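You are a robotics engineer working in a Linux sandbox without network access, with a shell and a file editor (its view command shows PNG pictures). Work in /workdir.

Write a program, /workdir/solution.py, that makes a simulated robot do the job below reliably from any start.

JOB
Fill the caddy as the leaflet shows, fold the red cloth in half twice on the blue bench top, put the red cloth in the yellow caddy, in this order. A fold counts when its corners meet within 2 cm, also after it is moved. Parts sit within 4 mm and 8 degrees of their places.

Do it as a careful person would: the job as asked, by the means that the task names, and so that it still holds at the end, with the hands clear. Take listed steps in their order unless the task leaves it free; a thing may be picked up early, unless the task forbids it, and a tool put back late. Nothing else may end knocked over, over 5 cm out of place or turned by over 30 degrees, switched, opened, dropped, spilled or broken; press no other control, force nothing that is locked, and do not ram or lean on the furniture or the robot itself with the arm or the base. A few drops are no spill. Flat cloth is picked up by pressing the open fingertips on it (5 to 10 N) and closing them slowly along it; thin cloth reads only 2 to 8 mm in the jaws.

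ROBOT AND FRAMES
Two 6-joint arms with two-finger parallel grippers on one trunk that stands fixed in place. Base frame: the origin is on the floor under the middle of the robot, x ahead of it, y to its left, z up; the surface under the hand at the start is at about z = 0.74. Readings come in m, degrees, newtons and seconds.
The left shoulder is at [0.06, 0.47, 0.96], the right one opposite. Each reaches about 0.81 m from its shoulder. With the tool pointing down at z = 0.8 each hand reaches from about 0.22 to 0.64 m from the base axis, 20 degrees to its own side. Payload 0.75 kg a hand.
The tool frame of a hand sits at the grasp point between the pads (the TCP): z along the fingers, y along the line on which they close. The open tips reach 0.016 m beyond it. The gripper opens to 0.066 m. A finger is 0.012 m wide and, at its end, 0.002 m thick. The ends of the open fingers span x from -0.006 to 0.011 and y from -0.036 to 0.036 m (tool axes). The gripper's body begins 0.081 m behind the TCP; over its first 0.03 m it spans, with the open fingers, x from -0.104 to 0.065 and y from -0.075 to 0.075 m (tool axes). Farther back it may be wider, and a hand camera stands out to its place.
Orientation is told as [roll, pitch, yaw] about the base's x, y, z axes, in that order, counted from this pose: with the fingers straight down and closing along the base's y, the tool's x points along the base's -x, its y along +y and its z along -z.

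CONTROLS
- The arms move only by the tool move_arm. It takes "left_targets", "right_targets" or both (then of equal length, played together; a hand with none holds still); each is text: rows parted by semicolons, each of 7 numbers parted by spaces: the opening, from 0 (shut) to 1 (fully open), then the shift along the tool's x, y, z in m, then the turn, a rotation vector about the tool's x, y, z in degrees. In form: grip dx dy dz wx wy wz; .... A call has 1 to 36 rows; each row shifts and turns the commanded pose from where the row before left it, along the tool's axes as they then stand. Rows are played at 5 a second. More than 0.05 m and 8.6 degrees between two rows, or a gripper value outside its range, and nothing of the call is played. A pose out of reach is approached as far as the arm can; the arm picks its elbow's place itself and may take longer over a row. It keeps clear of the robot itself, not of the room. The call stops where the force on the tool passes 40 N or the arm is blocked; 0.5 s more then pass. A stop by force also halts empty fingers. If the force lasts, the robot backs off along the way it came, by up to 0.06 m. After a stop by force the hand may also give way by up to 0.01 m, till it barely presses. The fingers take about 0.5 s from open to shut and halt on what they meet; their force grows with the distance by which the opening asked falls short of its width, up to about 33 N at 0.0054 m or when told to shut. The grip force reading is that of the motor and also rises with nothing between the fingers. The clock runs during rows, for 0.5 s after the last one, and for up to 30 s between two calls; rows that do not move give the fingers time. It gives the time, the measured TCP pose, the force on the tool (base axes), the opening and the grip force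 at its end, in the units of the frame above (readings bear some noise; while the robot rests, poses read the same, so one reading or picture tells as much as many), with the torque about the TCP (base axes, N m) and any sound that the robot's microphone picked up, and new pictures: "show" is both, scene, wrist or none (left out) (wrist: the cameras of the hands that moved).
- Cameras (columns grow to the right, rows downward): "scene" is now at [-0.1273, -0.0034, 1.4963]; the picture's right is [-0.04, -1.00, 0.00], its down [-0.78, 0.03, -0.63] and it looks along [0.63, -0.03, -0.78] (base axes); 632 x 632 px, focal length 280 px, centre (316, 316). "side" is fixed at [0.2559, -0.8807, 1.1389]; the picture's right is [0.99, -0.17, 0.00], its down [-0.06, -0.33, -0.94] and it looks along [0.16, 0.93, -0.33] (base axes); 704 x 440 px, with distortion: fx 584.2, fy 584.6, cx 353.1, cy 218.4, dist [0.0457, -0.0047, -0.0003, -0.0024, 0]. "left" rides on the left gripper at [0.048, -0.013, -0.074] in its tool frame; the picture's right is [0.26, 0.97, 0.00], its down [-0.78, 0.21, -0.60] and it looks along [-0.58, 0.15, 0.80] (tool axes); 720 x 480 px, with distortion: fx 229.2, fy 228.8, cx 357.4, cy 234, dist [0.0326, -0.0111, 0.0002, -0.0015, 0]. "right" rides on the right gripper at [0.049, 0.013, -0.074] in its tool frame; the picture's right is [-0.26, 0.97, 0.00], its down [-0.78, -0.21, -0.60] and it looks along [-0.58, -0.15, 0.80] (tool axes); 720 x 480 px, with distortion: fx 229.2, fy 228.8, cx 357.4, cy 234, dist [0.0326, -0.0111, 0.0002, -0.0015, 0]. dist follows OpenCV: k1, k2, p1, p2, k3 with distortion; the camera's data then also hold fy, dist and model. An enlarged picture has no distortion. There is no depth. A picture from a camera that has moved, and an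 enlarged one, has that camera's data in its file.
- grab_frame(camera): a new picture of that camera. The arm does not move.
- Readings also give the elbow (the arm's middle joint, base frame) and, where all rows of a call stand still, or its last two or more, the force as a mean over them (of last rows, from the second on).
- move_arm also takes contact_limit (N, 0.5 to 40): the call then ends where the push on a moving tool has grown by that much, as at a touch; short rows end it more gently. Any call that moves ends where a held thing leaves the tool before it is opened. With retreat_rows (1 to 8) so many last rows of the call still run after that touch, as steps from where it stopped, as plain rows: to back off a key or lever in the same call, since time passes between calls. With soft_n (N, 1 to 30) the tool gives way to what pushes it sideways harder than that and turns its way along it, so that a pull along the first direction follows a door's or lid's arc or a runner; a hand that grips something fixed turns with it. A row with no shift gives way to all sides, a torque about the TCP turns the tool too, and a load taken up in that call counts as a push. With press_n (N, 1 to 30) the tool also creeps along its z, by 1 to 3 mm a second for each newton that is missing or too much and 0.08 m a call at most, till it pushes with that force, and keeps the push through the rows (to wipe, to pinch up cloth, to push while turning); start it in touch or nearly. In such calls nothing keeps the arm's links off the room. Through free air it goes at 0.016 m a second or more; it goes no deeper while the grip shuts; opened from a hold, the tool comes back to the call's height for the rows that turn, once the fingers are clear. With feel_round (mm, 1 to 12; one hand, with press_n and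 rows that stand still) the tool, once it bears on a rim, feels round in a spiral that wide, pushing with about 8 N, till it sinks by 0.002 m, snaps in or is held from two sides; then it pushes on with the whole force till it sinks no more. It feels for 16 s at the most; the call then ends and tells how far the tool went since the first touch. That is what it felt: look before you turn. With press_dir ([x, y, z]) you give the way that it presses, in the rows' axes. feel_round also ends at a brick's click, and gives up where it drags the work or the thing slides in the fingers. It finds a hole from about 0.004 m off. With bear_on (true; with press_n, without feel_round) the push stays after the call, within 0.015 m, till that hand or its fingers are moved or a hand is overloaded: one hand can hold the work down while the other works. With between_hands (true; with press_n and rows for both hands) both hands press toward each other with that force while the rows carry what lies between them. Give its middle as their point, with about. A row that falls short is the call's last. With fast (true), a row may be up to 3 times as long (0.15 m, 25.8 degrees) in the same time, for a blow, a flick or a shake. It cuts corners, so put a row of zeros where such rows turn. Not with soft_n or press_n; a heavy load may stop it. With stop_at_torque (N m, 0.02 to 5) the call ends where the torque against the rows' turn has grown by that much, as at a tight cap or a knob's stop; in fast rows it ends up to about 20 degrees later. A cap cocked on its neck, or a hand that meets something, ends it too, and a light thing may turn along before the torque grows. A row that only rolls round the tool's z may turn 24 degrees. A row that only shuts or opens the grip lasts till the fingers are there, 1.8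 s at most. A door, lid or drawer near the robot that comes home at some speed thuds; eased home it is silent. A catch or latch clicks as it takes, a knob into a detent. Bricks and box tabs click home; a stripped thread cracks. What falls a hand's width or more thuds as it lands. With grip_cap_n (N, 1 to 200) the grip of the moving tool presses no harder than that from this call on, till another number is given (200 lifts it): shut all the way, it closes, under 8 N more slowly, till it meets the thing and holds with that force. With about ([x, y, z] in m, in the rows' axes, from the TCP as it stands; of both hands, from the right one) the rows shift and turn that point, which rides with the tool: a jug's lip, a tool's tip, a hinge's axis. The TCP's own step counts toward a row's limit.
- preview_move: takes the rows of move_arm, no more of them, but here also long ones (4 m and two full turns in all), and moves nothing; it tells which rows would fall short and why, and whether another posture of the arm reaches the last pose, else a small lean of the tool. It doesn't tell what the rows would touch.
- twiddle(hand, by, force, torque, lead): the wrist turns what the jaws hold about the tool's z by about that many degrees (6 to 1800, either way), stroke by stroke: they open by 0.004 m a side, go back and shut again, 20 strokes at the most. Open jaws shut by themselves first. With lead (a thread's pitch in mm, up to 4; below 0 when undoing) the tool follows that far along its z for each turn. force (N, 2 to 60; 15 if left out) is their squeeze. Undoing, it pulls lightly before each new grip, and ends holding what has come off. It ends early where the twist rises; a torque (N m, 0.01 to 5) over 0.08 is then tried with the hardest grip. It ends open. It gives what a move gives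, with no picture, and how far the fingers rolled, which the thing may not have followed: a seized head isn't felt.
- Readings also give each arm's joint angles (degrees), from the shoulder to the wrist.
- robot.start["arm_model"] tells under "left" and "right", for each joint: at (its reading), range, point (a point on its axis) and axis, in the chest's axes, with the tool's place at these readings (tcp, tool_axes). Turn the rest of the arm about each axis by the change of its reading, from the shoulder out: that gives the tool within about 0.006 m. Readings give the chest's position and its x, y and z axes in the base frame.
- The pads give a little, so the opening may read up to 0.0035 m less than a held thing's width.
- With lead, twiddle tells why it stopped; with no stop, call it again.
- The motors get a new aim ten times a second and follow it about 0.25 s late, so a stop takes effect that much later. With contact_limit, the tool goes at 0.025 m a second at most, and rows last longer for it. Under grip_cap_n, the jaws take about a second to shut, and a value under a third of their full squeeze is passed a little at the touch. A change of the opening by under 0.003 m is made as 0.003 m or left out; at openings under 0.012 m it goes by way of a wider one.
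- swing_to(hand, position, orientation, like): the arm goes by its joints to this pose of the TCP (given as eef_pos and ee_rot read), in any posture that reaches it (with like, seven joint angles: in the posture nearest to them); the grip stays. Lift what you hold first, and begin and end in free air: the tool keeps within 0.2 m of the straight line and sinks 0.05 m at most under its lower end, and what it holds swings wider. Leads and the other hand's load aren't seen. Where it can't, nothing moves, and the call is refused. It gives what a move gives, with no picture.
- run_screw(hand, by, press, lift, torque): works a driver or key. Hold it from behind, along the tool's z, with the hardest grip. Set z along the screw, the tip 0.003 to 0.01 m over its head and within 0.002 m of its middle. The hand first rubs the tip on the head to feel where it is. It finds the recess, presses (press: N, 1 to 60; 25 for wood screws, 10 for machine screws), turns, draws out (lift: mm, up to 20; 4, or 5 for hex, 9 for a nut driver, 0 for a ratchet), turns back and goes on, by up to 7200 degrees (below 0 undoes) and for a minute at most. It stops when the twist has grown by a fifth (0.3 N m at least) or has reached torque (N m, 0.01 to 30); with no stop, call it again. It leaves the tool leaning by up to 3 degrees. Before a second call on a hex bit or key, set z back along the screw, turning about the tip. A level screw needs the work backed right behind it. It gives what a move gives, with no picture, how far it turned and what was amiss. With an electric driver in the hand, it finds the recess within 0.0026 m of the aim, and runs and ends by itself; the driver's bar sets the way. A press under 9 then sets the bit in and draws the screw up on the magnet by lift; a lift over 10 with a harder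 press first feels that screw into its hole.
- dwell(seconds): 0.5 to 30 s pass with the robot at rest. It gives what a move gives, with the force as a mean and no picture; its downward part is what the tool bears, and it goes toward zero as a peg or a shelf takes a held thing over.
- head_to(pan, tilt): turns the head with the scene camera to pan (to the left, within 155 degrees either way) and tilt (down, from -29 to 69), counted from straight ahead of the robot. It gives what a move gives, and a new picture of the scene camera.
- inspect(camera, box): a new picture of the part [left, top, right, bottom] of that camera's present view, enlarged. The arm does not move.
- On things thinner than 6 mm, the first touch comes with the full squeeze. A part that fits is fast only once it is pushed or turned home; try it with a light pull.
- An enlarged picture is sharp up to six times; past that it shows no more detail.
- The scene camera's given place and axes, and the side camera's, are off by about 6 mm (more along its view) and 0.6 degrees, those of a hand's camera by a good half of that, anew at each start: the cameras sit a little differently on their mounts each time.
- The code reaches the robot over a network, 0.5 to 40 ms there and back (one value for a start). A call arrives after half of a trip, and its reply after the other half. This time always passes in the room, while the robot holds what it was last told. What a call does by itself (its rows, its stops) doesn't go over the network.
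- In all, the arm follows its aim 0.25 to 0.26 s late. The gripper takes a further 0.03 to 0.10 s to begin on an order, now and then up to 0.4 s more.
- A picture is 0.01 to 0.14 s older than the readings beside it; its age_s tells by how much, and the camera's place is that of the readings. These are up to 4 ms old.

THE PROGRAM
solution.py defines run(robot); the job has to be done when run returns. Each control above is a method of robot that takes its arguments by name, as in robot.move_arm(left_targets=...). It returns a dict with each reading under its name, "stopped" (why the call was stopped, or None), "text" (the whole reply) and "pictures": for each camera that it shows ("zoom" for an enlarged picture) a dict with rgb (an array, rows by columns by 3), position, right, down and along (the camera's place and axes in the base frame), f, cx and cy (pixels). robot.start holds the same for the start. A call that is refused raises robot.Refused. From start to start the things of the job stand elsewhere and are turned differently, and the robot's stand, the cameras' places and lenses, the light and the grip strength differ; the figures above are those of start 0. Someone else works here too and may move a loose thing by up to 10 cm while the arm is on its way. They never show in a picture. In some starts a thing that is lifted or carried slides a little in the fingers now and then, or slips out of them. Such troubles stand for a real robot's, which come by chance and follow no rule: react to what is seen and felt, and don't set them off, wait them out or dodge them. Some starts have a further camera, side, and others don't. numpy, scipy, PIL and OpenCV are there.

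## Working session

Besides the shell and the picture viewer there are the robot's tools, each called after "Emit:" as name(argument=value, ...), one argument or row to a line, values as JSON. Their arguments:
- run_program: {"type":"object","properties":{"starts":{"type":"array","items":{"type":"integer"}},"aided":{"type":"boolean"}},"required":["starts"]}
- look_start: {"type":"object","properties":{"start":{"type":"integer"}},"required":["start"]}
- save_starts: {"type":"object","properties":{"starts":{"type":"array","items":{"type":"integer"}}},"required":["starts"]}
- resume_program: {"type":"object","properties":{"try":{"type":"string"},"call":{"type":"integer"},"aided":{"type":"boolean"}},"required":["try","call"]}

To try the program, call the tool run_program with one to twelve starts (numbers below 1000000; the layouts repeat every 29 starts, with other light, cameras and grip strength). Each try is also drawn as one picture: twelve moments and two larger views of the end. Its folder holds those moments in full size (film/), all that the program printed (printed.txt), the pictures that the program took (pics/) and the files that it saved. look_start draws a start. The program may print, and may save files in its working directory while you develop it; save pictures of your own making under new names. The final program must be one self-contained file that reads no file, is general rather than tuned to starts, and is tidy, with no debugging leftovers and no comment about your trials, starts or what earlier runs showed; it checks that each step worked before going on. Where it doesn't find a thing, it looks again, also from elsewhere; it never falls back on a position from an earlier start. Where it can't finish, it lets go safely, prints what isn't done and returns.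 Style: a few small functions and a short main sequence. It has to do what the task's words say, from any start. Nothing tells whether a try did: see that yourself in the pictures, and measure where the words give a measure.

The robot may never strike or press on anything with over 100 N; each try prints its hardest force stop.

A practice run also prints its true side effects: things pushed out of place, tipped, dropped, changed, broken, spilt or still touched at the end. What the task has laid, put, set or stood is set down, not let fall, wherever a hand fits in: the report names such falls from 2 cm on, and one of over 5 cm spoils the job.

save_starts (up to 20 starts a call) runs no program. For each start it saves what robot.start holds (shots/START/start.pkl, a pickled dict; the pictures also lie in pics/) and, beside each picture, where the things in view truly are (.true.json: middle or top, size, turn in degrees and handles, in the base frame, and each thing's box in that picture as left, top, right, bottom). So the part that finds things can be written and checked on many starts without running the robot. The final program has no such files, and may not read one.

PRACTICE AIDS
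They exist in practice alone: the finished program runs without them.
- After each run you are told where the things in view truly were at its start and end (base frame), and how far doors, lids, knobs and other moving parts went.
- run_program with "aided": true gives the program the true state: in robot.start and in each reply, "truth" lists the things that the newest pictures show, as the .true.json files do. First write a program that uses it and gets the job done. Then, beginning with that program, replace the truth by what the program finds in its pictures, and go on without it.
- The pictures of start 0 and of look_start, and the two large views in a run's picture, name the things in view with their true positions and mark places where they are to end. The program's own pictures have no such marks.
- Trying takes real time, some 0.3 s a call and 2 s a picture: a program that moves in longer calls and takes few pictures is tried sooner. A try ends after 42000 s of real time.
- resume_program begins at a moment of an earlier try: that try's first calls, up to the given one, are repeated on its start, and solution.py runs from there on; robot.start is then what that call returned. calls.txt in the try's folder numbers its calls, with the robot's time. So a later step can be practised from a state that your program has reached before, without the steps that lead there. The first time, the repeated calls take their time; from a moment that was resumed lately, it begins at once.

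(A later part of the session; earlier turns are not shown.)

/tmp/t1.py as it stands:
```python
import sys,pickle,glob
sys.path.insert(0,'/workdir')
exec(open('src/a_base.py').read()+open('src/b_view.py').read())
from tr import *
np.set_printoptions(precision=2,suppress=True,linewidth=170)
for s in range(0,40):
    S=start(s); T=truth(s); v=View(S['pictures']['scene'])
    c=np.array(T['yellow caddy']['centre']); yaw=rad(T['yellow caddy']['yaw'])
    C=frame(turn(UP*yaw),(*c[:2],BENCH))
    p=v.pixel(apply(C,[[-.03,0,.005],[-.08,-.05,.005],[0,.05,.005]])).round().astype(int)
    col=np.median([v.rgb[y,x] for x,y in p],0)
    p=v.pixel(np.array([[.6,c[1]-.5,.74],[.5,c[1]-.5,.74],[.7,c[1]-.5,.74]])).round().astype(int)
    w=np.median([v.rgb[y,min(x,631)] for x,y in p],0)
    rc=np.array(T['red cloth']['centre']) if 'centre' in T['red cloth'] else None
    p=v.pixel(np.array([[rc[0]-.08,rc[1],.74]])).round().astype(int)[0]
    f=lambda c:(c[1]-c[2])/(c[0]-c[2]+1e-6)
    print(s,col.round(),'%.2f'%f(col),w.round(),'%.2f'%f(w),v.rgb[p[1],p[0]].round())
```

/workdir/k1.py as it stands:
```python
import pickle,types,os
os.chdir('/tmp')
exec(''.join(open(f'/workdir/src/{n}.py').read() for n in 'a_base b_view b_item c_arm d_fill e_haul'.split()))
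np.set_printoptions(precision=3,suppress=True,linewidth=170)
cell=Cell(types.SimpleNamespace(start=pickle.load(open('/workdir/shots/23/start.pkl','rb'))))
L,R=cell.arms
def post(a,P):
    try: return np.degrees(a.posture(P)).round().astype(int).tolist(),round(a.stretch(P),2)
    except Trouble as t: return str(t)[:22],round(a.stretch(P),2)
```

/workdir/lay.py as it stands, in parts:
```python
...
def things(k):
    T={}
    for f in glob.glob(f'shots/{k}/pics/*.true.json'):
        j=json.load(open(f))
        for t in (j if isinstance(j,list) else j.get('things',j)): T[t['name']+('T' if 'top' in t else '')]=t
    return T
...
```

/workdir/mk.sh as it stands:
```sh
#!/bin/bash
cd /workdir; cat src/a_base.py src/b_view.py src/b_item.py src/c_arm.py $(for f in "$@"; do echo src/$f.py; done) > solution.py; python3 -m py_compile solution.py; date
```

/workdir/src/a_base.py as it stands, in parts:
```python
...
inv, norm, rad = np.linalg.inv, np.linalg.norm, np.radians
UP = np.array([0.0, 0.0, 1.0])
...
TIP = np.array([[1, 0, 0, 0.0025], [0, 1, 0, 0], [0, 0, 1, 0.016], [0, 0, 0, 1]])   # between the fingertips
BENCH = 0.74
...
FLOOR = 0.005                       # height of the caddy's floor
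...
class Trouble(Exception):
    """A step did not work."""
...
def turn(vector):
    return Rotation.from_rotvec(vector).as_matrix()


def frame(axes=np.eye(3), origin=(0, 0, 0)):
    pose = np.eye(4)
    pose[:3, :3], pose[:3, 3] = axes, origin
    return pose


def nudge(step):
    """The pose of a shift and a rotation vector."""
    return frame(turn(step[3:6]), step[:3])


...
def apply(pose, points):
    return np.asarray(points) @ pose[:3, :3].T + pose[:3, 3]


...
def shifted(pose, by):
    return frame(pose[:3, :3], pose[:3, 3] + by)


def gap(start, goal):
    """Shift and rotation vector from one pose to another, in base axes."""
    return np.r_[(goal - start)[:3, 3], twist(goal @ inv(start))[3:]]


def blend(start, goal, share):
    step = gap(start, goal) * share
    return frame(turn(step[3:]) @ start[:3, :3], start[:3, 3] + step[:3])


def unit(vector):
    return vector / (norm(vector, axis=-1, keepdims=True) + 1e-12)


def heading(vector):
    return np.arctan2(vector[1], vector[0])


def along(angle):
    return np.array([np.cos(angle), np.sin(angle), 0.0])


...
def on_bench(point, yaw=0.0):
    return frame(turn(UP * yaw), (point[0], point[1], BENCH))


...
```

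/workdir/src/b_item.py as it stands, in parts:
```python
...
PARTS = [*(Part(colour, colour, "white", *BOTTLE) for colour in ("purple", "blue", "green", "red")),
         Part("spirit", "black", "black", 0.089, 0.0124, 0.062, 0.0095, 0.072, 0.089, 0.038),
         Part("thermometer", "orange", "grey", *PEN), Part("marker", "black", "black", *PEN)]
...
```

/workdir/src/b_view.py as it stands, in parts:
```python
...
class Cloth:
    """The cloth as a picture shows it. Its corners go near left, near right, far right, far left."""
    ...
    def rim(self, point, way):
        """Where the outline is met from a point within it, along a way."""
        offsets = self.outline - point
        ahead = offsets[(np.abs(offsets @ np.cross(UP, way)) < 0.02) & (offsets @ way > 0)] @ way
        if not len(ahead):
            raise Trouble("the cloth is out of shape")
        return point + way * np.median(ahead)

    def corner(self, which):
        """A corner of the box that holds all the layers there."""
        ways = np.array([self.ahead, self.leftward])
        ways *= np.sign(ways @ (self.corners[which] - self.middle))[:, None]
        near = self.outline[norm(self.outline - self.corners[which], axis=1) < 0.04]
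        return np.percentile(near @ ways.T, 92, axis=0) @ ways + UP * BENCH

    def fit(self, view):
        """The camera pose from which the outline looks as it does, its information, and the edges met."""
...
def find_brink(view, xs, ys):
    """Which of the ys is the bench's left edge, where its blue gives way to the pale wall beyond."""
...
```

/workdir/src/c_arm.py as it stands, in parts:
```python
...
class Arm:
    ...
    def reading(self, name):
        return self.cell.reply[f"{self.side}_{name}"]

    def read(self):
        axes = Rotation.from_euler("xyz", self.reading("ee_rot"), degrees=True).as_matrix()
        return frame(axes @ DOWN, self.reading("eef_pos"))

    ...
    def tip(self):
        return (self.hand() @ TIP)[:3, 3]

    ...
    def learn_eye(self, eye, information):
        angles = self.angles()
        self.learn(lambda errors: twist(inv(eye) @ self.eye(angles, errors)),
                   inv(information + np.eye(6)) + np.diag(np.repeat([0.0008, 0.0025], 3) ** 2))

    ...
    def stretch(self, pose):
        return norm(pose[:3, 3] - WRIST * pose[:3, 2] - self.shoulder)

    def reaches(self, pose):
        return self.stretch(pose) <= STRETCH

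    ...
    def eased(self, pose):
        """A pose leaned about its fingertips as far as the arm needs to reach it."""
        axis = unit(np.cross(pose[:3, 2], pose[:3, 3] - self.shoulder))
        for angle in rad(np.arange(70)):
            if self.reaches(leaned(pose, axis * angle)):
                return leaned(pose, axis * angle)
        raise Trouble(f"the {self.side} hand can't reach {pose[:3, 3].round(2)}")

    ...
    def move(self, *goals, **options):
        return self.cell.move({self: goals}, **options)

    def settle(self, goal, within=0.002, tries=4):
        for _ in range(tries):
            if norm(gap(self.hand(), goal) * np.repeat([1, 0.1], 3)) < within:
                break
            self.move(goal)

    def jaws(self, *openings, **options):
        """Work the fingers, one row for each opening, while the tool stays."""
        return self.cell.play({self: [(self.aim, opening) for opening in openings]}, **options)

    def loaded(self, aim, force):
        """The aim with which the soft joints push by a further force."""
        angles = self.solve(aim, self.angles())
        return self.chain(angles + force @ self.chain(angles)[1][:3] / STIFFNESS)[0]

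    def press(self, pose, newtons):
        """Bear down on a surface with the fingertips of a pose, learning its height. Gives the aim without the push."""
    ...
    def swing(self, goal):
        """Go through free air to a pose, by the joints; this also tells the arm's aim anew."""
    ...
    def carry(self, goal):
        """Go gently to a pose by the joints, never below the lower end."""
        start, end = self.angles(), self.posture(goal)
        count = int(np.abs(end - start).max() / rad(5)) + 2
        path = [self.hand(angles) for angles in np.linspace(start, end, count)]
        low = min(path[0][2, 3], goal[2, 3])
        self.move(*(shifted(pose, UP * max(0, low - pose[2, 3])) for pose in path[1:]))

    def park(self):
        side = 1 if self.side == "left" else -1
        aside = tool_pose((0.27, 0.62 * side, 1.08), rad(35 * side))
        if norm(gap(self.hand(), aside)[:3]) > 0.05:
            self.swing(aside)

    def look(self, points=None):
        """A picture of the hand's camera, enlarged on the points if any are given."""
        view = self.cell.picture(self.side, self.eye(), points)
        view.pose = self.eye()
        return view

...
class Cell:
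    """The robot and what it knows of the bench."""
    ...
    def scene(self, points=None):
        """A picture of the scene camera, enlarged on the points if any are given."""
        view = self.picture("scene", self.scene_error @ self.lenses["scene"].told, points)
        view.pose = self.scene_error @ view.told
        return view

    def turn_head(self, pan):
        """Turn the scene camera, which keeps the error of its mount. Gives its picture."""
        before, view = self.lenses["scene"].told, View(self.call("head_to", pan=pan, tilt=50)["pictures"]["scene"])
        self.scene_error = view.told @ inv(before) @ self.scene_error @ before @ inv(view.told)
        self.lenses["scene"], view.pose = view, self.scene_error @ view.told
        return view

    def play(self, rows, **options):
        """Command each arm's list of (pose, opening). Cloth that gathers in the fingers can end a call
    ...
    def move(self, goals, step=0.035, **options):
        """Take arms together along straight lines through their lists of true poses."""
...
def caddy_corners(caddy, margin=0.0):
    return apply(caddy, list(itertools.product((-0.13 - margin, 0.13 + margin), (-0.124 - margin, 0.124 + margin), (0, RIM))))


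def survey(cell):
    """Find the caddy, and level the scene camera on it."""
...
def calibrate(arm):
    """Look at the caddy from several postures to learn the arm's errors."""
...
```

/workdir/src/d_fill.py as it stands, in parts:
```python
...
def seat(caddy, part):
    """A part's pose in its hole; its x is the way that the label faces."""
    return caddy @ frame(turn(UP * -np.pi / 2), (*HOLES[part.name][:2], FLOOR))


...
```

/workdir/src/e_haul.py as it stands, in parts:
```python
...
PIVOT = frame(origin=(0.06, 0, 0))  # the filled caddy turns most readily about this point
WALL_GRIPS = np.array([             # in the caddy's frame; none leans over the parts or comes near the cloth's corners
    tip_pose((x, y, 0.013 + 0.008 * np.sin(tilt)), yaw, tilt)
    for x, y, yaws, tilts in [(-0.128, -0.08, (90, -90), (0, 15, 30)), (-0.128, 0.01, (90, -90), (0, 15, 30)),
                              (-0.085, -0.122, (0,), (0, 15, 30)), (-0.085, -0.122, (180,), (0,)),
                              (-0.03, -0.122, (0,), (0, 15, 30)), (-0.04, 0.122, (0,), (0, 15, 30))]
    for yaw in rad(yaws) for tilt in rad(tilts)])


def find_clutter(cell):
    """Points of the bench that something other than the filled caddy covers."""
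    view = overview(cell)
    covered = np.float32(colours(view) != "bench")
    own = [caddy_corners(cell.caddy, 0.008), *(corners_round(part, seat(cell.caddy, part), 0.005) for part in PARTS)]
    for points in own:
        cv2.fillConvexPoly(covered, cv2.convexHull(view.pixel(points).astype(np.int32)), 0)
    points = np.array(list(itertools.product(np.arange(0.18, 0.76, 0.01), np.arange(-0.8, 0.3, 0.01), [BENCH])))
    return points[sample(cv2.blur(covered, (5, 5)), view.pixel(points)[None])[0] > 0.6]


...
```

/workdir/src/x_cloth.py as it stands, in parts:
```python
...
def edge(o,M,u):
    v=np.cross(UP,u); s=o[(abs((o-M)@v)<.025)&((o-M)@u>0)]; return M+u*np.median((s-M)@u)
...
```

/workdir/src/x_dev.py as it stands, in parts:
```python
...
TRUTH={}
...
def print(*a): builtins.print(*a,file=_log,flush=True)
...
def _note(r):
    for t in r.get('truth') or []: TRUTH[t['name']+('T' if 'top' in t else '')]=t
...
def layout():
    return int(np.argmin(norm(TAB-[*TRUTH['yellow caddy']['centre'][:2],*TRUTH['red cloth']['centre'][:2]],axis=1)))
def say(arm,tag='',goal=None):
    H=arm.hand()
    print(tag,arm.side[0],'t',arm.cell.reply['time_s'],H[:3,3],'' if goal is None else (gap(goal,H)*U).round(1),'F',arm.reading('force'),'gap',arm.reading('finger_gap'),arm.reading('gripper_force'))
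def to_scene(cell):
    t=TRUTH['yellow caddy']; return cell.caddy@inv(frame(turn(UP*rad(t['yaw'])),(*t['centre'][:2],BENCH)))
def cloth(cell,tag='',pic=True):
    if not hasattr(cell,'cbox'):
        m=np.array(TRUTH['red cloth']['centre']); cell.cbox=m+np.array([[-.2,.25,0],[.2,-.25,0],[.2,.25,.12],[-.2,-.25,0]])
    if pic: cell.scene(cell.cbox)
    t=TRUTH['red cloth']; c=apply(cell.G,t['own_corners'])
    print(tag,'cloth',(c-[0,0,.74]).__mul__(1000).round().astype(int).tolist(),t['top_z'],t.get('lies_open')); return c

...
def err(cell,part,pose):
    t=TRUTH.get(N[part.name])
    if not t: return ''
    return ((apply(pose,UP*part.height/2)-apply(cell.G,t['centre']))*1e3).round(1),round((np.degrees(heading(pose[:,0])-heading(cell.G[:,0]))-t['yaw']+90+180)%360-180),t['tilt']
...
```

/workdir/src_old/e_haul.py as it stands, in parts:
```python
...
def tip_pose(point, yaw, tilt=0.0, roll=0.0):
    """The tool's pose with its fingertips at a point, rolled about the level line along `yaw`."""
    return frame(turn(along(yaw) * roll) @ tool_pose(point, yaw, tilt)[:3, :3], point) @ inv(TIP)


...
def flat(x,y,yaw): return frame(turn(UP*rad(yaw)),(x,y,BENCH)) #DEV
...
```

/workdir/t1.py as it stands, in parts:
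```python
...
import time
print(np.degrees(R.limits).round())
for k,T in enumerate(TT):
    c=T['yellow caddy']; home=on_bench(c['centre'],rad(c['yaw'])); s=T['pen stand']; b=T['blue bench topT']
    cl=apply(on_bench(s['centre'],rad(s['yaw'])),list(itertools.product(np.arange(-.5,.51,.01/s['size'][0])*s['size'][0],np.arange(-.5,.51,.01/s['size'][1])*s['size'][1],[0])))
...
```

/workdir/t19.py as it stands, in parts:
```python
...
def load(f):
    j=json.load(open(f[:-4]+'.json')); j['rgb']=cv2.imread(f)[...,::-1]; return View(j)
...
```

```bash
cd /workdir && python3 - <<'E'
p='src/e_haul.py'; s=open(p).read()
a=s.index('WALL_GRIPS ='); b=s.index('def find_clutter')
s=s[:a]+'''WALL_GRIPS = np.array([             # in the caddy's frame; none leans over the parts
    tip_pose((x, y, 0.013 + 0.008 * np.sin(tilt)), yaw, tilt)
    for xs, ys, yaws, tilts in [([-0.128], (-0.08, 0, 0.06), (90, -90), (0, 15, 30)),
                                ((-0.085, -0.04), (-0.122, 0.122), [0], (0, 15, 30)),
                                ([-0.04], (-0.122, 0.122), [180], [0]), ([-0.08], (-0.122, 0.122), [180], (0, 15))]
    for x, y, yaw, tilt in itertools.product(xs, ys, rad(yaws), rad(tilts))])


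'''+s[b:]
open(p,'w').write(s)
p='t1.py'; s=open(p).read()
s=s.replace("s=T['pen stand']; b=T['blue bench topT']","b=T['blue bench topT']; s=T.get('pen stand',dict(centre=[.58,b['top'][1]-.09],yaw=90,size=[.09,.044]))").replace("print(np.degrees(R.limits).round())\n","")
open(p,'w').write(s)
E
python3 t1.py | cut -c1-200
```

```text
0 -90.0 [['0.6/22'], ['0.6/22']] 0.9
1 -163.0 [['1.2/16', '0.2/17'], ['1.1/16', '0.3/17']] 2.1
2 104.0 [['0.8/17'], ['0.8/17']] 0.5
3 125.0 [['0.3/20'], ['0.3/20']] 0.6
4 -177.0 [['3.7/26', '0.1/5'], ['3.6/7', '2.4/4', '1.4/18', '0.5/11']] 5.6
5 81.0 [['1.6/16 sw11'], ['1.6/16 sw11']] 0.5
6 119.0 [['0.4/28'], ['0.4/28']] 0.6
7 -90.0 [['0.8/23'], ['0.7/23']] 0.6
8 -130.0 [['1.0/16', '0.2/10'], ['0.9/12', '0.2/17']] 1.4
9 179.0 [['1.1/11', '0.3/24'], ['1.1/24', '0.1/7']] 2.1
10 -90.0 [['0.6/22'], ['0.6/22']] 0.6
11 110.0 [['0.2/19'], ['0.2/19']] 0.6
12 75.0 [['0.3/18'], ['0.3/21']] 0.4
13 -90.0 [['0.8/15', '0.1/6'], ['0.8/6', '0.2/15']] 1.0
14 -90.0 [['0.6/19'], ['0.5/19']] 0.7
15 52.0 [['0.2/15'], ['0.2/14']] 0.4
16 -121.0 [['1.2/19', '0.4/15'], ['1.2/22', '0.1/5']] 0.9
17 -90.0 [['0.6/22'], ['0.6/22']] 0.6
18 139.0 [['0.3/23'], ['0.3/23']] 0.9
19 -172.0 [['1.0/15', '0.3/19'], ['1.0/19', '0.2/15']] 2.0
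20 178.0 [['0.9/16', '0.2/12'], ['0.9/12', '0.2/17']] 1.9
21 91.0 [['0.3/18'], ['0.3/18']] 0.7
22 172.0 [['0.9/4', '0.3/25'], ['1.0/24', '0.1/5']] 2.1
23 12.0 [['0.2/12'], ['0.2/12']] 0.4
24 166.0 [['0.8/26'], ['0.8/26']] 2.1
25 -90.0 [['0.6/22'], ['0.6/22']] 0.6
26 0.0 [['0.1/6'], ['0.1/6']] 0.3
27 166.0 [['1.0/6', '0.3/24'], ['1.0/24', '0.1/4']] 2.6
28 -178.0 [['1.1/21', '0.2/13'], ['1.1/13', '0.3/19']] 1.7
```

```bash
cd /workdir && cat > src/f_fold.py <<'E'
# ---------------------------------------------------------------- folding the cloth

EX, EY = np.eye(3)[:2]
CREASE = 0.023                      # how much cloth stands above the fingertips in a pinch


def see_cloth(cell):
    """The cloth in an enlarged scene picture, with the arms aside."""
    for arm in cell.arms:
        arm.park()
    outline = Cloth(cell.scene()).outline
    view = cell.scene(list(itertools.product(*zip(outline.min(0) - 0.03, outline.max(0) + 0.03))))
    cloth_truth(cell,'see',Cloth(view)) #DEV
    return Cloth(view)


def hover(arm, pose, cloth):
    """Go over a pose on the cloth, and measure the hand's place on the cloth's outline."""
    arm.swing(arm.eased(shifted(pose, UP * 0.13)))
    arm.jaws(1)
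    eye, information, met = cloth.fit(arm.look())
    print('sight',arm.side,met.sum(),len(met),(gap(arm.eye(),eye)*U).round(1)) #DEV
    if met.mean() < 0.3 or norm(gap(arm.eye(), eye)[:3]) > 0.025:
        raise Trouble("the cloth isn't where it was")
    arm.learn_eye(eye, information)


def rise(arm, height=0.1):
    """Take the push off the bench and go up."""
    arm.cell.play({arm: [(shifted(arm.aim, UP * lift), arm.grip) for lift in (0.02, 0.04)]})
    arm.move(arm.eased(shifted(arm.hand(), UP * height)))


def clench(cell, arms):
    """Shut the fingers on cloth; where they halt with a weak grip, shut them anew."""
    cell.play({arm: [(arm.aim, 0)] for arm in arms})
    for slack in (0.06, 0.08, 0.045, 0.11):
        weak = [arm for arm in arms if arm.reading("gripper_force") < 14]
        if weak:
            print('FIRM',[(a.reading('finger_gap'),a.reading('gripper_force')) for a in weak]) #DEV
            cell.play({arm: [(arm.aim, arm.reading("finger_gap") / 0.066 + slack - 0.03), (arm.aim, 0)] for arm in weak})


def nip(cell, poses, opening, newtons, drift=np.zeros(3)):
    """Press the open fingertips on the cloth and close them slowly along it, while the tools drift."""
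    light = {}
    for arm, pose in poses.items():
        arm.jaws(opening)
        light[arm] = arm.press(pose, newtons)
        say(arm,'press',pose) #DEV
    openings = np.linspace(opening, 0.18, int((opening - 0.18) / 0.06) + 1)[1:]
    cell.play({arm: [(shifted(arm.aim, drift * (1 - x / opening) - UP * 0.0002 * (i % 2)), x)
                     for i, x in enumerate(openings)] for arm in poses})
    cell.play({arm: [(shifted(light[arm], drift * 0.8), 0.18), (shifted(light[arm], drift + UP * 0.0005), 0.18)] for arm in poses})
    clench(cell, poses)
    for a,P in poses.items(): print('NIP',a.side[0],a.reading('finger_gap'),a.reading('gripper_force'),(gap(shifted(P,drift),a.hand())*U).round(1)) #DEV


def smooth(arm, opening):
    """Undo a pinch: the fingers open along the cloth, pressing it flat."""
    pushed = arm.loaded(arm.aim, -UP * 5)
    arm.cell.play({arm: [(shifted(pushed, UP * 0.0002 * (i % 2)), x) for i, x in enumerate(np.linspace(0, opening, 10))]})
    rise(arm)


def slip_out(arm, way):
    """Let go of cloth that lies on the lower finger: that one stays, then slides out along a way."""
    across = arm.hand()[:3, 1] * np.sign(arm.hand()[2, 1])
    arm.cell.play({arm: [(shifted(arm.aim, across * 0.033 * x), x) for x in (0.2, 0.3, 0.4)]})
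    hand = arm.hand()
    arm.move(*(arm.eased(shifted(hand, way * out + UP * up)) for out, up in ((0.035, 0.004), (0.055, 0.03), (0.06, 0.12))), step=0.015)


def pinch_pose(arm, point, yaw):
    """The pose for a pinch that leans no more than the arm needs."""
    poses = (tip_pose(point, yaw, tilt) for tilt in rad(np.arange(6, 41, 2)))
    return next((pose for pose in poses if arm.stretch(pose) < 0.572), None)


def fold_place(cell, cloth):
    """Where the once folded cloth is to lie: both hands reach it, and the right one stays clear of the caddy."""
    tall = max(seat(cell.caddy, part)[1, 3] for part in PARTS)
    right = max(0.02, caddy_corners(cell.caddy)[:, 1].max() + 0.04, tall + 0.13)
    return np.array([np.clip(cloth.middle[0] - 0.02, 0.375, 0.41), right + cloth.width / 2, BENCH + 0.001])


def draw_near(cell, cloth):
    """Slide the flat cloth by its right edge to where the right hand reaches it."""
    arm, place = cell.left, fold_place(cell, cloth)
    start = cloth.rim(cloth.middle, -cloth.leftward) + cloth.leftward * 0.03 - UP * 0.001
    pose = tip_pose(start, heading(-cloth.leftward))
    hover(arm, pose, cloth)
    arm.press(pose, 4)
    arm.move(tip_pose(place - EY * (cloth.width / 2 - 0.03), -np.pi / 2), step=0.012)
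    rise(arm)


def pinch_middle(cell, cloth):
    """Pinch the cloth up at both ends of its middle line. Gives the poses of the hands."""
    poses = {}
    for arm, near, far, side in ((cell.left, 0, 3, 1), (cell.right, 1, 2, -1)):
        point = cloth.corners[far] + unit(cloth.corners[near] - cloth.corners[far]) * (cloth.depth / 2 - side * V['skew'] + V['off'])
        point = cloth.rim(point - cloth.leftward * side * 0.03, cloth.leftward * side) - cloth.leftward * side * V['inset'] - UP * 0.001
        poses[arm] = pinch_pose(arm, point, heading(-cloth.leftward * side))
        if poses[arm] is None:
            raise Trouble(f"the {arm.side} hand doesn't reach the cloth")
        hover(arm, poses[arm], cloth)
    nip(cell, poses, V['op'], 8)
    for arm, opening in itertools.product(poses, (0.75, 0.65, 0.8)):
        if arm.reading("finger_gap") < 0.0023:
            smooth(arm, V['op'])
            cloth_truth(cell,'smoothed',pic=True) #DEV
            nip(cell, {arm: poses[arm]}, opening, 8)
    if min(arm.reading("finger_gap") for arm in poses) < 0.0015:
        for arm in poses:
            smooth(arm, V['op'])
        raise Trouble("the fingers didn't get hold of the cloth")
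    return poses


def first_fold(cell):
    """Lift the cloth by its middle line, so that it hangs in two halves, and lay it down away from the robot."""
    cloth = see_cloth(cell)
    if norm(((cloth.corners[1] + cloth.corners[2]) / 2 - cell.right.shoulder)[:2]) > V['far']:
        draw_near(cell, cloth)
        cloth = see_cloth(cell)
    poses = pinch_middle(cell, cloth)
    left, right = ((pose @ TIP)[:3, 3] for pose in poses.values())
    start = frame(turn(UP * heading(np.cross(left - right, UP))), (left + right) / 2)
    half = cloth.depth / 2
    hang, goal = half - CREASE, frame(origin=fold_place(cell, cloth) + EX * (half / 2 - CREASE))
    drag = hang + 0.03

    def go(*stops):
        cell.move({arm: [arm.eased(line @ nudge([x, side * taut * V['pull'] / 2, z, 0, rad(roll), 0]) @ inv(start) @ poses[arm])
                         for line, x, z, roll, taut in stops] for arm, side in zip(poses, (1, -1))}, step=0.02)

    top = shifted(goal, -EX * drag)
    go((start, 0, 0.02, 0, 0.3), (start, 0, half / 2, 0, 1), (blend(start, top, 0.1), 0, half, 0, 1),
       *((blend(start, top, share), 0, half + 0.02, 0, 1) for share in (0.25, 0.5, 0.75, 1)))
    cloth_truth(cell,'up',pic=True) #DEV
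    go(*((goal, -drag * (1 - share), height, 15 * share, 1) for share, height in
         ((0, hang + 0.005), (0.25, hang - 0.02), (0.45, hang * 0.68), (0.65, hang * 0.44), (0.85, hang * 0.2), (1, 0.008))))
    cell.play({arm: [(arm.aim, 0.25), (arm.aim, 0.45)] for arm in poses})
    go((goal, 0.04, 0.012, 15, 1), (goal, 0.045, 0.04, 15, 1), (goal, 0.04, 0.13, 15, 1))


def scoop(arm, point, cloth):
    """Take the edge of the folded cloth at a point of its right end: one finger holds it down, the other gets under it."""
    for opening, roll in ((0.65, 4), (0.7, 5), (0.6, 3)):
        half = opening * 0.033
        pose = tip_pose(point + cloth.leftward * (half - 0.005) + UP * half * np.sin(rad(roll)), heading(cloth.ahead), 0, rad(roll))
        hover(arm, pose, cloth)
        nip(arm.cell, {arm: pose}, opening, 7, cloth.leftward * half)
        if arm.reading("finger_gap") > 0.0018:
            return
        arm.jaws(0.3)
        rise(arm)
    raise Trouble("the fingers didn't get under the cloth")


def second_fold(cell):
    """Take the near right corner of both layers and roll it over, on a slant at first, to the near left one."""
    arm, cloth = cell.left, see_cloth(cell)
    yaw, start, end = heading(cloth.ahead), cloth.corner(1), cloth.corner(0)
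    scoop(arm, cloth.rim(start + cloth.ahead * 0.02 + cloth.leftward * 0.03, -cloth.leftward), cloth)
    held = arm.tip() * [1, 1, 0] + UP * BENCH
    arm.look(); print('g',((held-start)*1e3).round()) #DEV

    def mirrored(share, slant, height):
        normal = along(yaw + rad(90 - slant))
        point = held + 2 * ((start + share * (end - start) - held) @ normal) * normal
        return arm.eased(tip_pose(point + UP * height, yaw - rad(2 * slant), 0, -rad(45)))

    arm.move(tip_pose(held + UP * 0.02, yaw), tip_pose(held + UP * 0.08 + along(yaw + rad(45)) * 0.025, yaw - rad(45), 0, -rad(25)),
             mirrored(0.315, 45, 0.08), step=0.02)
    cloth_truth(cell,'a',pic=True); intool(arm) #DEV
    arm.move(mirrored(0.42, 38, 0.08), mirrored(0.485, 22, 0.08), mirrored(0.5, 9, 0.064), step=0.02)
    cloth_truth(cell,'c',pic=True); arm.look() #DEV
    goal = shifted(mirrored(0.5, 0, 0.014), cloth.leftward * V['tail'])
    arm.move(shifted(goal, UP * 0.012), goal, step=0.015)
    arm.settle(goal, 0.002, 2)
    say(arm,'laid',goal); cloth_truth(cell,'laid'); arm.look(); intool(arm) #DEV
    slip_out(arm, cloth.leftward)


# ---------------------------------------------------------------- putting the cloth in the caddy

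OVERHANG = 0.04


def face_pose(packet, back, height, opening):
    """The hand's pose at the open corner of the folded cloth: its lower fingertip is `back` from where it
    grips, and at a height over the bench. The packet's frame lies at that corner."""
    pose = tip_pose(np.array([0.028, -0.025, height]) - along(rad(-20)) * back, rad(45), 0, -rad(45))
    return packet @ shifted(pose, -pose[:3, 1] * opening / 2)


def slide_out(cell):
    """Slide the folded cloth till its open corner hangs over the bench's left edge. Gives the frame of that corner,
    and the cloth's size."""
    arm, cloth = cell.left, see_cloth(cell)
    xs = np.arange(0.27, 0.6, 0.005)
    brink = find_brink(cell.turn_head(30), xs, np.arange(cloth.corners[0, 1] + 0.03, 1.1, 0.002))
    touch = tip_pose((cloth.depth / 2, -OVERHANG - 0.022, 0.005), np.pi / 2)
    packet = on_bench(cloth.corner(0), heading(cloth.ahead))
    hover(arm, packet @ touch, cloth)
    arm.press(packet @ touch, 4)
    packet = on_bench((0.345, brink + OVERHANG))
    while not arm.reaches(face_pose(packet, 0.045, -0.028, 0.066)) and packet[0, 3] > 0.245:
        packet = shifted(packet, -EX * 0.005)
    arm.move(shifted(packet, -EY * 0.08) @ touch, shifted(packet, -EY * 0.03) @ touch, step=0.015)
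    packet[1, 3] = OVERHANG + find_brink(arm.look(), arm.tip()[0] + np.arange(-0.15, 0.15, 0.003), brink + np.arange(-0.03, 0.03, 0.001))
    print('brink',round(brink,4),round(packet[1,3]-OVERHANG,4),apply(cell.G,[.4,TRUTH['blue bench topT']['top'][1]+.615,.74])[1].round(4)) #DEV
    arm.move(packet @ touch, step=0.015)
    rise(arm)
    cloth_truth(cell,'slid',pic=True,F=packet) #DEV
    return packet, cloth


def take_by_faces(arm, packet):
    """Grip all the layers of the overhanging corner, from above and below."""
    arm.carry(arm.eased(face_pose(packet, 0.055, 0.06, 0.066)))
    arm.move(arm.eased(face_pose(packet, 0.055, -0.028, 0.066)), step=0.02)
    arm.move(face_pose(packet, 0, -0.028, 0.066), step=0.015)
    arm.settle(face_pose(packet, 0, -0.028, 0.066))
    say(arm,'under',face_pose(packet, 0, -0.028, 0.066)); arm.look() #DEV
    heights, openings = np.linspace((-0.028, 0.066), (0.002, 0.016), 9)[1:].T
    aims = arm.aims([face_pose(packet, 0, height, opening) for height, opening in zip(heights, openings)])
    arm.cell.play({arm: list(zip(aims, openings / 0.066))})
    arm.jaws(0)
    clench(arm.cell, [arm])
    say(arm,'shut'); cloth_truth(arm.cell,'shut',pic=True); intool(arm) #DEV
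    if arm.reading("finger_gap") < 0.003:
        raise Trouble("the fingers haven't got all the layers of the cloth")


def lay_in(cell):
    """Lift the folded cloth by its open corner, let it hang, and lay it out in the caddy's bay."""
    arm, (packet, cloth) = cell.left, slide_out(cell)
    take_by_faces(arm, packet)
    held, size = inv(packet) @ arm.hand() @ TIP, np.array([cloth.depth, -cloth.width, 0])
    way, length = unit((size - held[:3, 3]) * [1, 1, 0]), norm((size - held[:3, 3])[:2]) - 0.008
    place = cell.caddy @ frame(origin=np.array([-0.033, 0, FLOOR]) - size / 2)
    if V.get('bench'): place=on_bench((.365,.16))@frame(origin=-size/2) #DEV
    print('size',size,length) #DEV

    def over(corner, onward, height, lean):
        axes = turn(np.cross(way, UP) * rad(lean)) @ held[:3, :3]
        return arm.eased(corner @ frame(axes, held[:3, 3] * [1, 1, 0] + (way * onward + UP * height) * length) @ inv(TIP))

    arm.move(*(over(packet, *stop) for stop in ((0, 0.05, 0), (0.085, 0.25, 0), (0.25, 0.55, -5), (0.47, 0.8, -10),
                                                 (0.68, 0.97, -15), (0.76, 1.2, -17))), step=0.02)
    cloth_truth(cell,'hang',pic=True); intool(arm) #DEV
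    cell.turn_head(0)
    arm.move(shifted(over(packet, 0.76, 1.55, -17), -EY * 0.1), over(place, 0.3, 1.55, -17), over(place, 0.8, 1.45, -17),
             over(place, 0.82, 1.1, -17))
    cloth_truth(cell,'over',pic=True,F=place) #DEV
    arm.move(*(over(place, onward, height, -17) for onward, height in ((0.8, 0.98), (0.72, 0.9), (0.55, 0.72))), step=0.015)
    cloth_truth(cell,'touch',pic=True,F=place) #DEV
    arm.move(*(over(place, onward, height, -17) for onward, height in ((0.33, 0.5), (0.13, 0.27), (0, 0.07))), step=0.015)
    say(arm,'laid',over(place,0,.07,-17)); cloth_truth(cell,'laid',pic=True,F=place); arm.look() #DEV
    slip_out(arm, -place[:3, :3] @ way)
    arm.park(); cloth_truth(cell,'in',pic=True,F=place) #DEV


E
cat > src/x_dev2.py <<'E'
V=dict(skew=0,off=0,inset=.019,op=.7,pull=.02,far=.66,tail=0)
def own(cell): return apply(cell.G, TRUTH['red cloth']['own_corners'])
def spread(c): return int(round(1e3*max(norm(a-b) for a in c for b in c)))
def mm(x): return (np.array(x)*1e3).round().astype(int).tolist()
def cloth_truth(cell,tag,seen=None,pic=False,F=None):
    if not TRUTH: return
    if pic:
        m=apply(cell.G,TRUTH['red cloth']['centre']); t=cell.left.tip(); m=(m+t)/2 if t[2]<1.06 else m; m[2]=.8; cell.scene(m+np.array([[-.15,.25,-.06],[.15,-.25,0],[.15,.2,.14],[-.15,-.25,-.06]]))
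    c=own(cell); t=TRUTH['red cloth']
    print('C',tag,cell.reply['time_s'],mm(c[0]-[0,0,BENCH]),'rel',mm(c[1:]-c[0]),'S',spread(c),'pairs',spread(c[[0,3]]),spread(c[[1,2]]),t['top_z'],t['lies_open'],
      '' if F is None else ('inF',mm(apply(inv(F),c)[:,:2].mean(0)),mm(apply(inv(F),apply(cell.G,t['corners']))[:,:2])))
    if seen is not None: print('  seen',mm((seen.corners-apply(cell.G,t['corners'])[[np.argmin(norm(apply(cell.G,t['corners'])-k,axis=1)) for k in seen.corners]])[:,:2]),'box-own',mm((seen.corner(0)-c[0])[:2]),mm((seen.corner(1)-c[1])[:2]),'size',mm([seen.depth,seen.width]),round(np.degrees(heading(seen.ahead))))
def intool(arm):
    if TRUTH: print('  tool',mm(apply(inv(arm.hand()@TIP),own(arm.cell))),arm.reading('finger_gap'),arm.reading('gripper_force'))
def caddy_truth(cell,pose):
    if not TRUTH: return
    t=TRUTH['yellow caddyT']; T=cell.G@frame(turn(UP*rad(t['yaw'])),(*t['top'][:2],BENCH))@frame(origin=(.028,0,0))
    print('caddy',T[:2,3],t['yaw'],'off plan',(gap(pose,T)*U).round()[[0,1,5]],'seen',(gap(T,cell.caddy)*U).round()[[0,1,5]],[np.r_[e[0][:2],e[1]].round().astype(int).tolist() for p in PARTS for e in [err(cell,p,seat(T,p))] if e])
def begin(robot,arms=(0,1)):
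    cell=Cell(robot); _note(robot.start); k=layout(); survey(cell); cell.G=to_scene(cell)
    for i in arms: calibrate(cell.arms[i]); cell.arms[i].park()
    return cell,k
def save(cell,name='state'): pickle.dump(dict(errors=[(a.errors,a.doubt,a.aim,a.leaning) for a in cell.arms],caddy=cell.caddy,G=cell.G,se=cell.scene_error),open(name+'.pkl','wb'))
def start_no(robot):
    import glob
    for f in glob.glob('/workdir/shots/*/start.pkl'):
        s=pickle.load(open(f,'rb'))
        if s['left_joint angles']==robot.start['left_joint angles'] and np.allclose(s['pictures']['scene']['position'],robot.start['pictures']['scene']['position'],atol=1e-5): return int(f.split('/')[-2])
    return -1
E
cat > src/g1.py <<'E'
@guarded
def run(robot):
    cell,k=begin(robot); V['bench']=1
    V.update({6:dict(),12:dict(skew=.004),21:dict(skew=.004),16:dict(),19:dict(skew=.008),22:dict(),23:dict(skew=.008),28:dict(skew=.004),14:dict(skew=.008),15:dict(),7:dict(skew=.004),9:dict(skew=.008)}.get(k,{})); print(k,V)
    first_fold(cell); see_cloth(cell); save(cell)
    second_fold(cell); see_cloth(cell); save(cell,'state2')
    lay_in(cell)
E
sed -i "s/^def cloth(cell,tag/def cloth_old(cell,tag/" src/x_dev.py
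./mk.sh d_fill e_haul f_fold x_dev x_dev2 g1; python3 - <<'E'
from lay import *
for k in (7,9,14,15,20):
    T=things(k); print(k,[(n[:5],t['centre'][:2]) for n,t in T.items() if ('bottle' in n or 'case' in n or 'marker' in n) and 'centre' in t and t['centre'][0]<.7])
E
```

```text
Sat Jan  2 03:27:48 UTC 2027
7 [('red c', [0.364, -0.163]), ('green', [0.26, -0.416]), ('blue ', [0.33, -0.567]), ('purpl', [0.254, -0.259]), ('small', [0.254, -0.187]), ('therm', [0.611, -0.166]), ('black', [0.625, -0.12])]
9 [('red c', [0.308, -0.341]), ('green', [0.327, -0.114]), ('blue ', [0.295, -0.469]), ('purpl', [0.396, -0.117]), ('small', [0.231, -0.137]), ('therm', [0.635, -0.163]), ('black', [0.648, -0.116])]
14 [('red c', [0.285, -0.339]), ('green', [0.22, -0.378]), ('blue ', [0.285, -0.238]), ('purpl', [0.408, -0.484]), ('small', [0.252, -0.16]), ('therm', [0.606, -0.09]), ('black', [0.608, -0.042])]
15 [('red c', [0.269, -0.39]), ('green', [0.504, -0.156]), ('blue ', [0.258, -0.124]), ('purpl', [0.266, -0.27]), ('small', [0.333, -0.142]), ('therm', [0.601, -0.099]), ('black', [0.606, -0.051])]
20 [('red c', [0.25, -0.37]), ('green', [0.357, -0.086]), ('blue ', [0.317, -0.362]), ('purpl', [0.346, -0.226]), ('small', [0.342, -0.148]), ('therm', [0.61, -0.069]), ('black', [0.606, -0.021])]
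```

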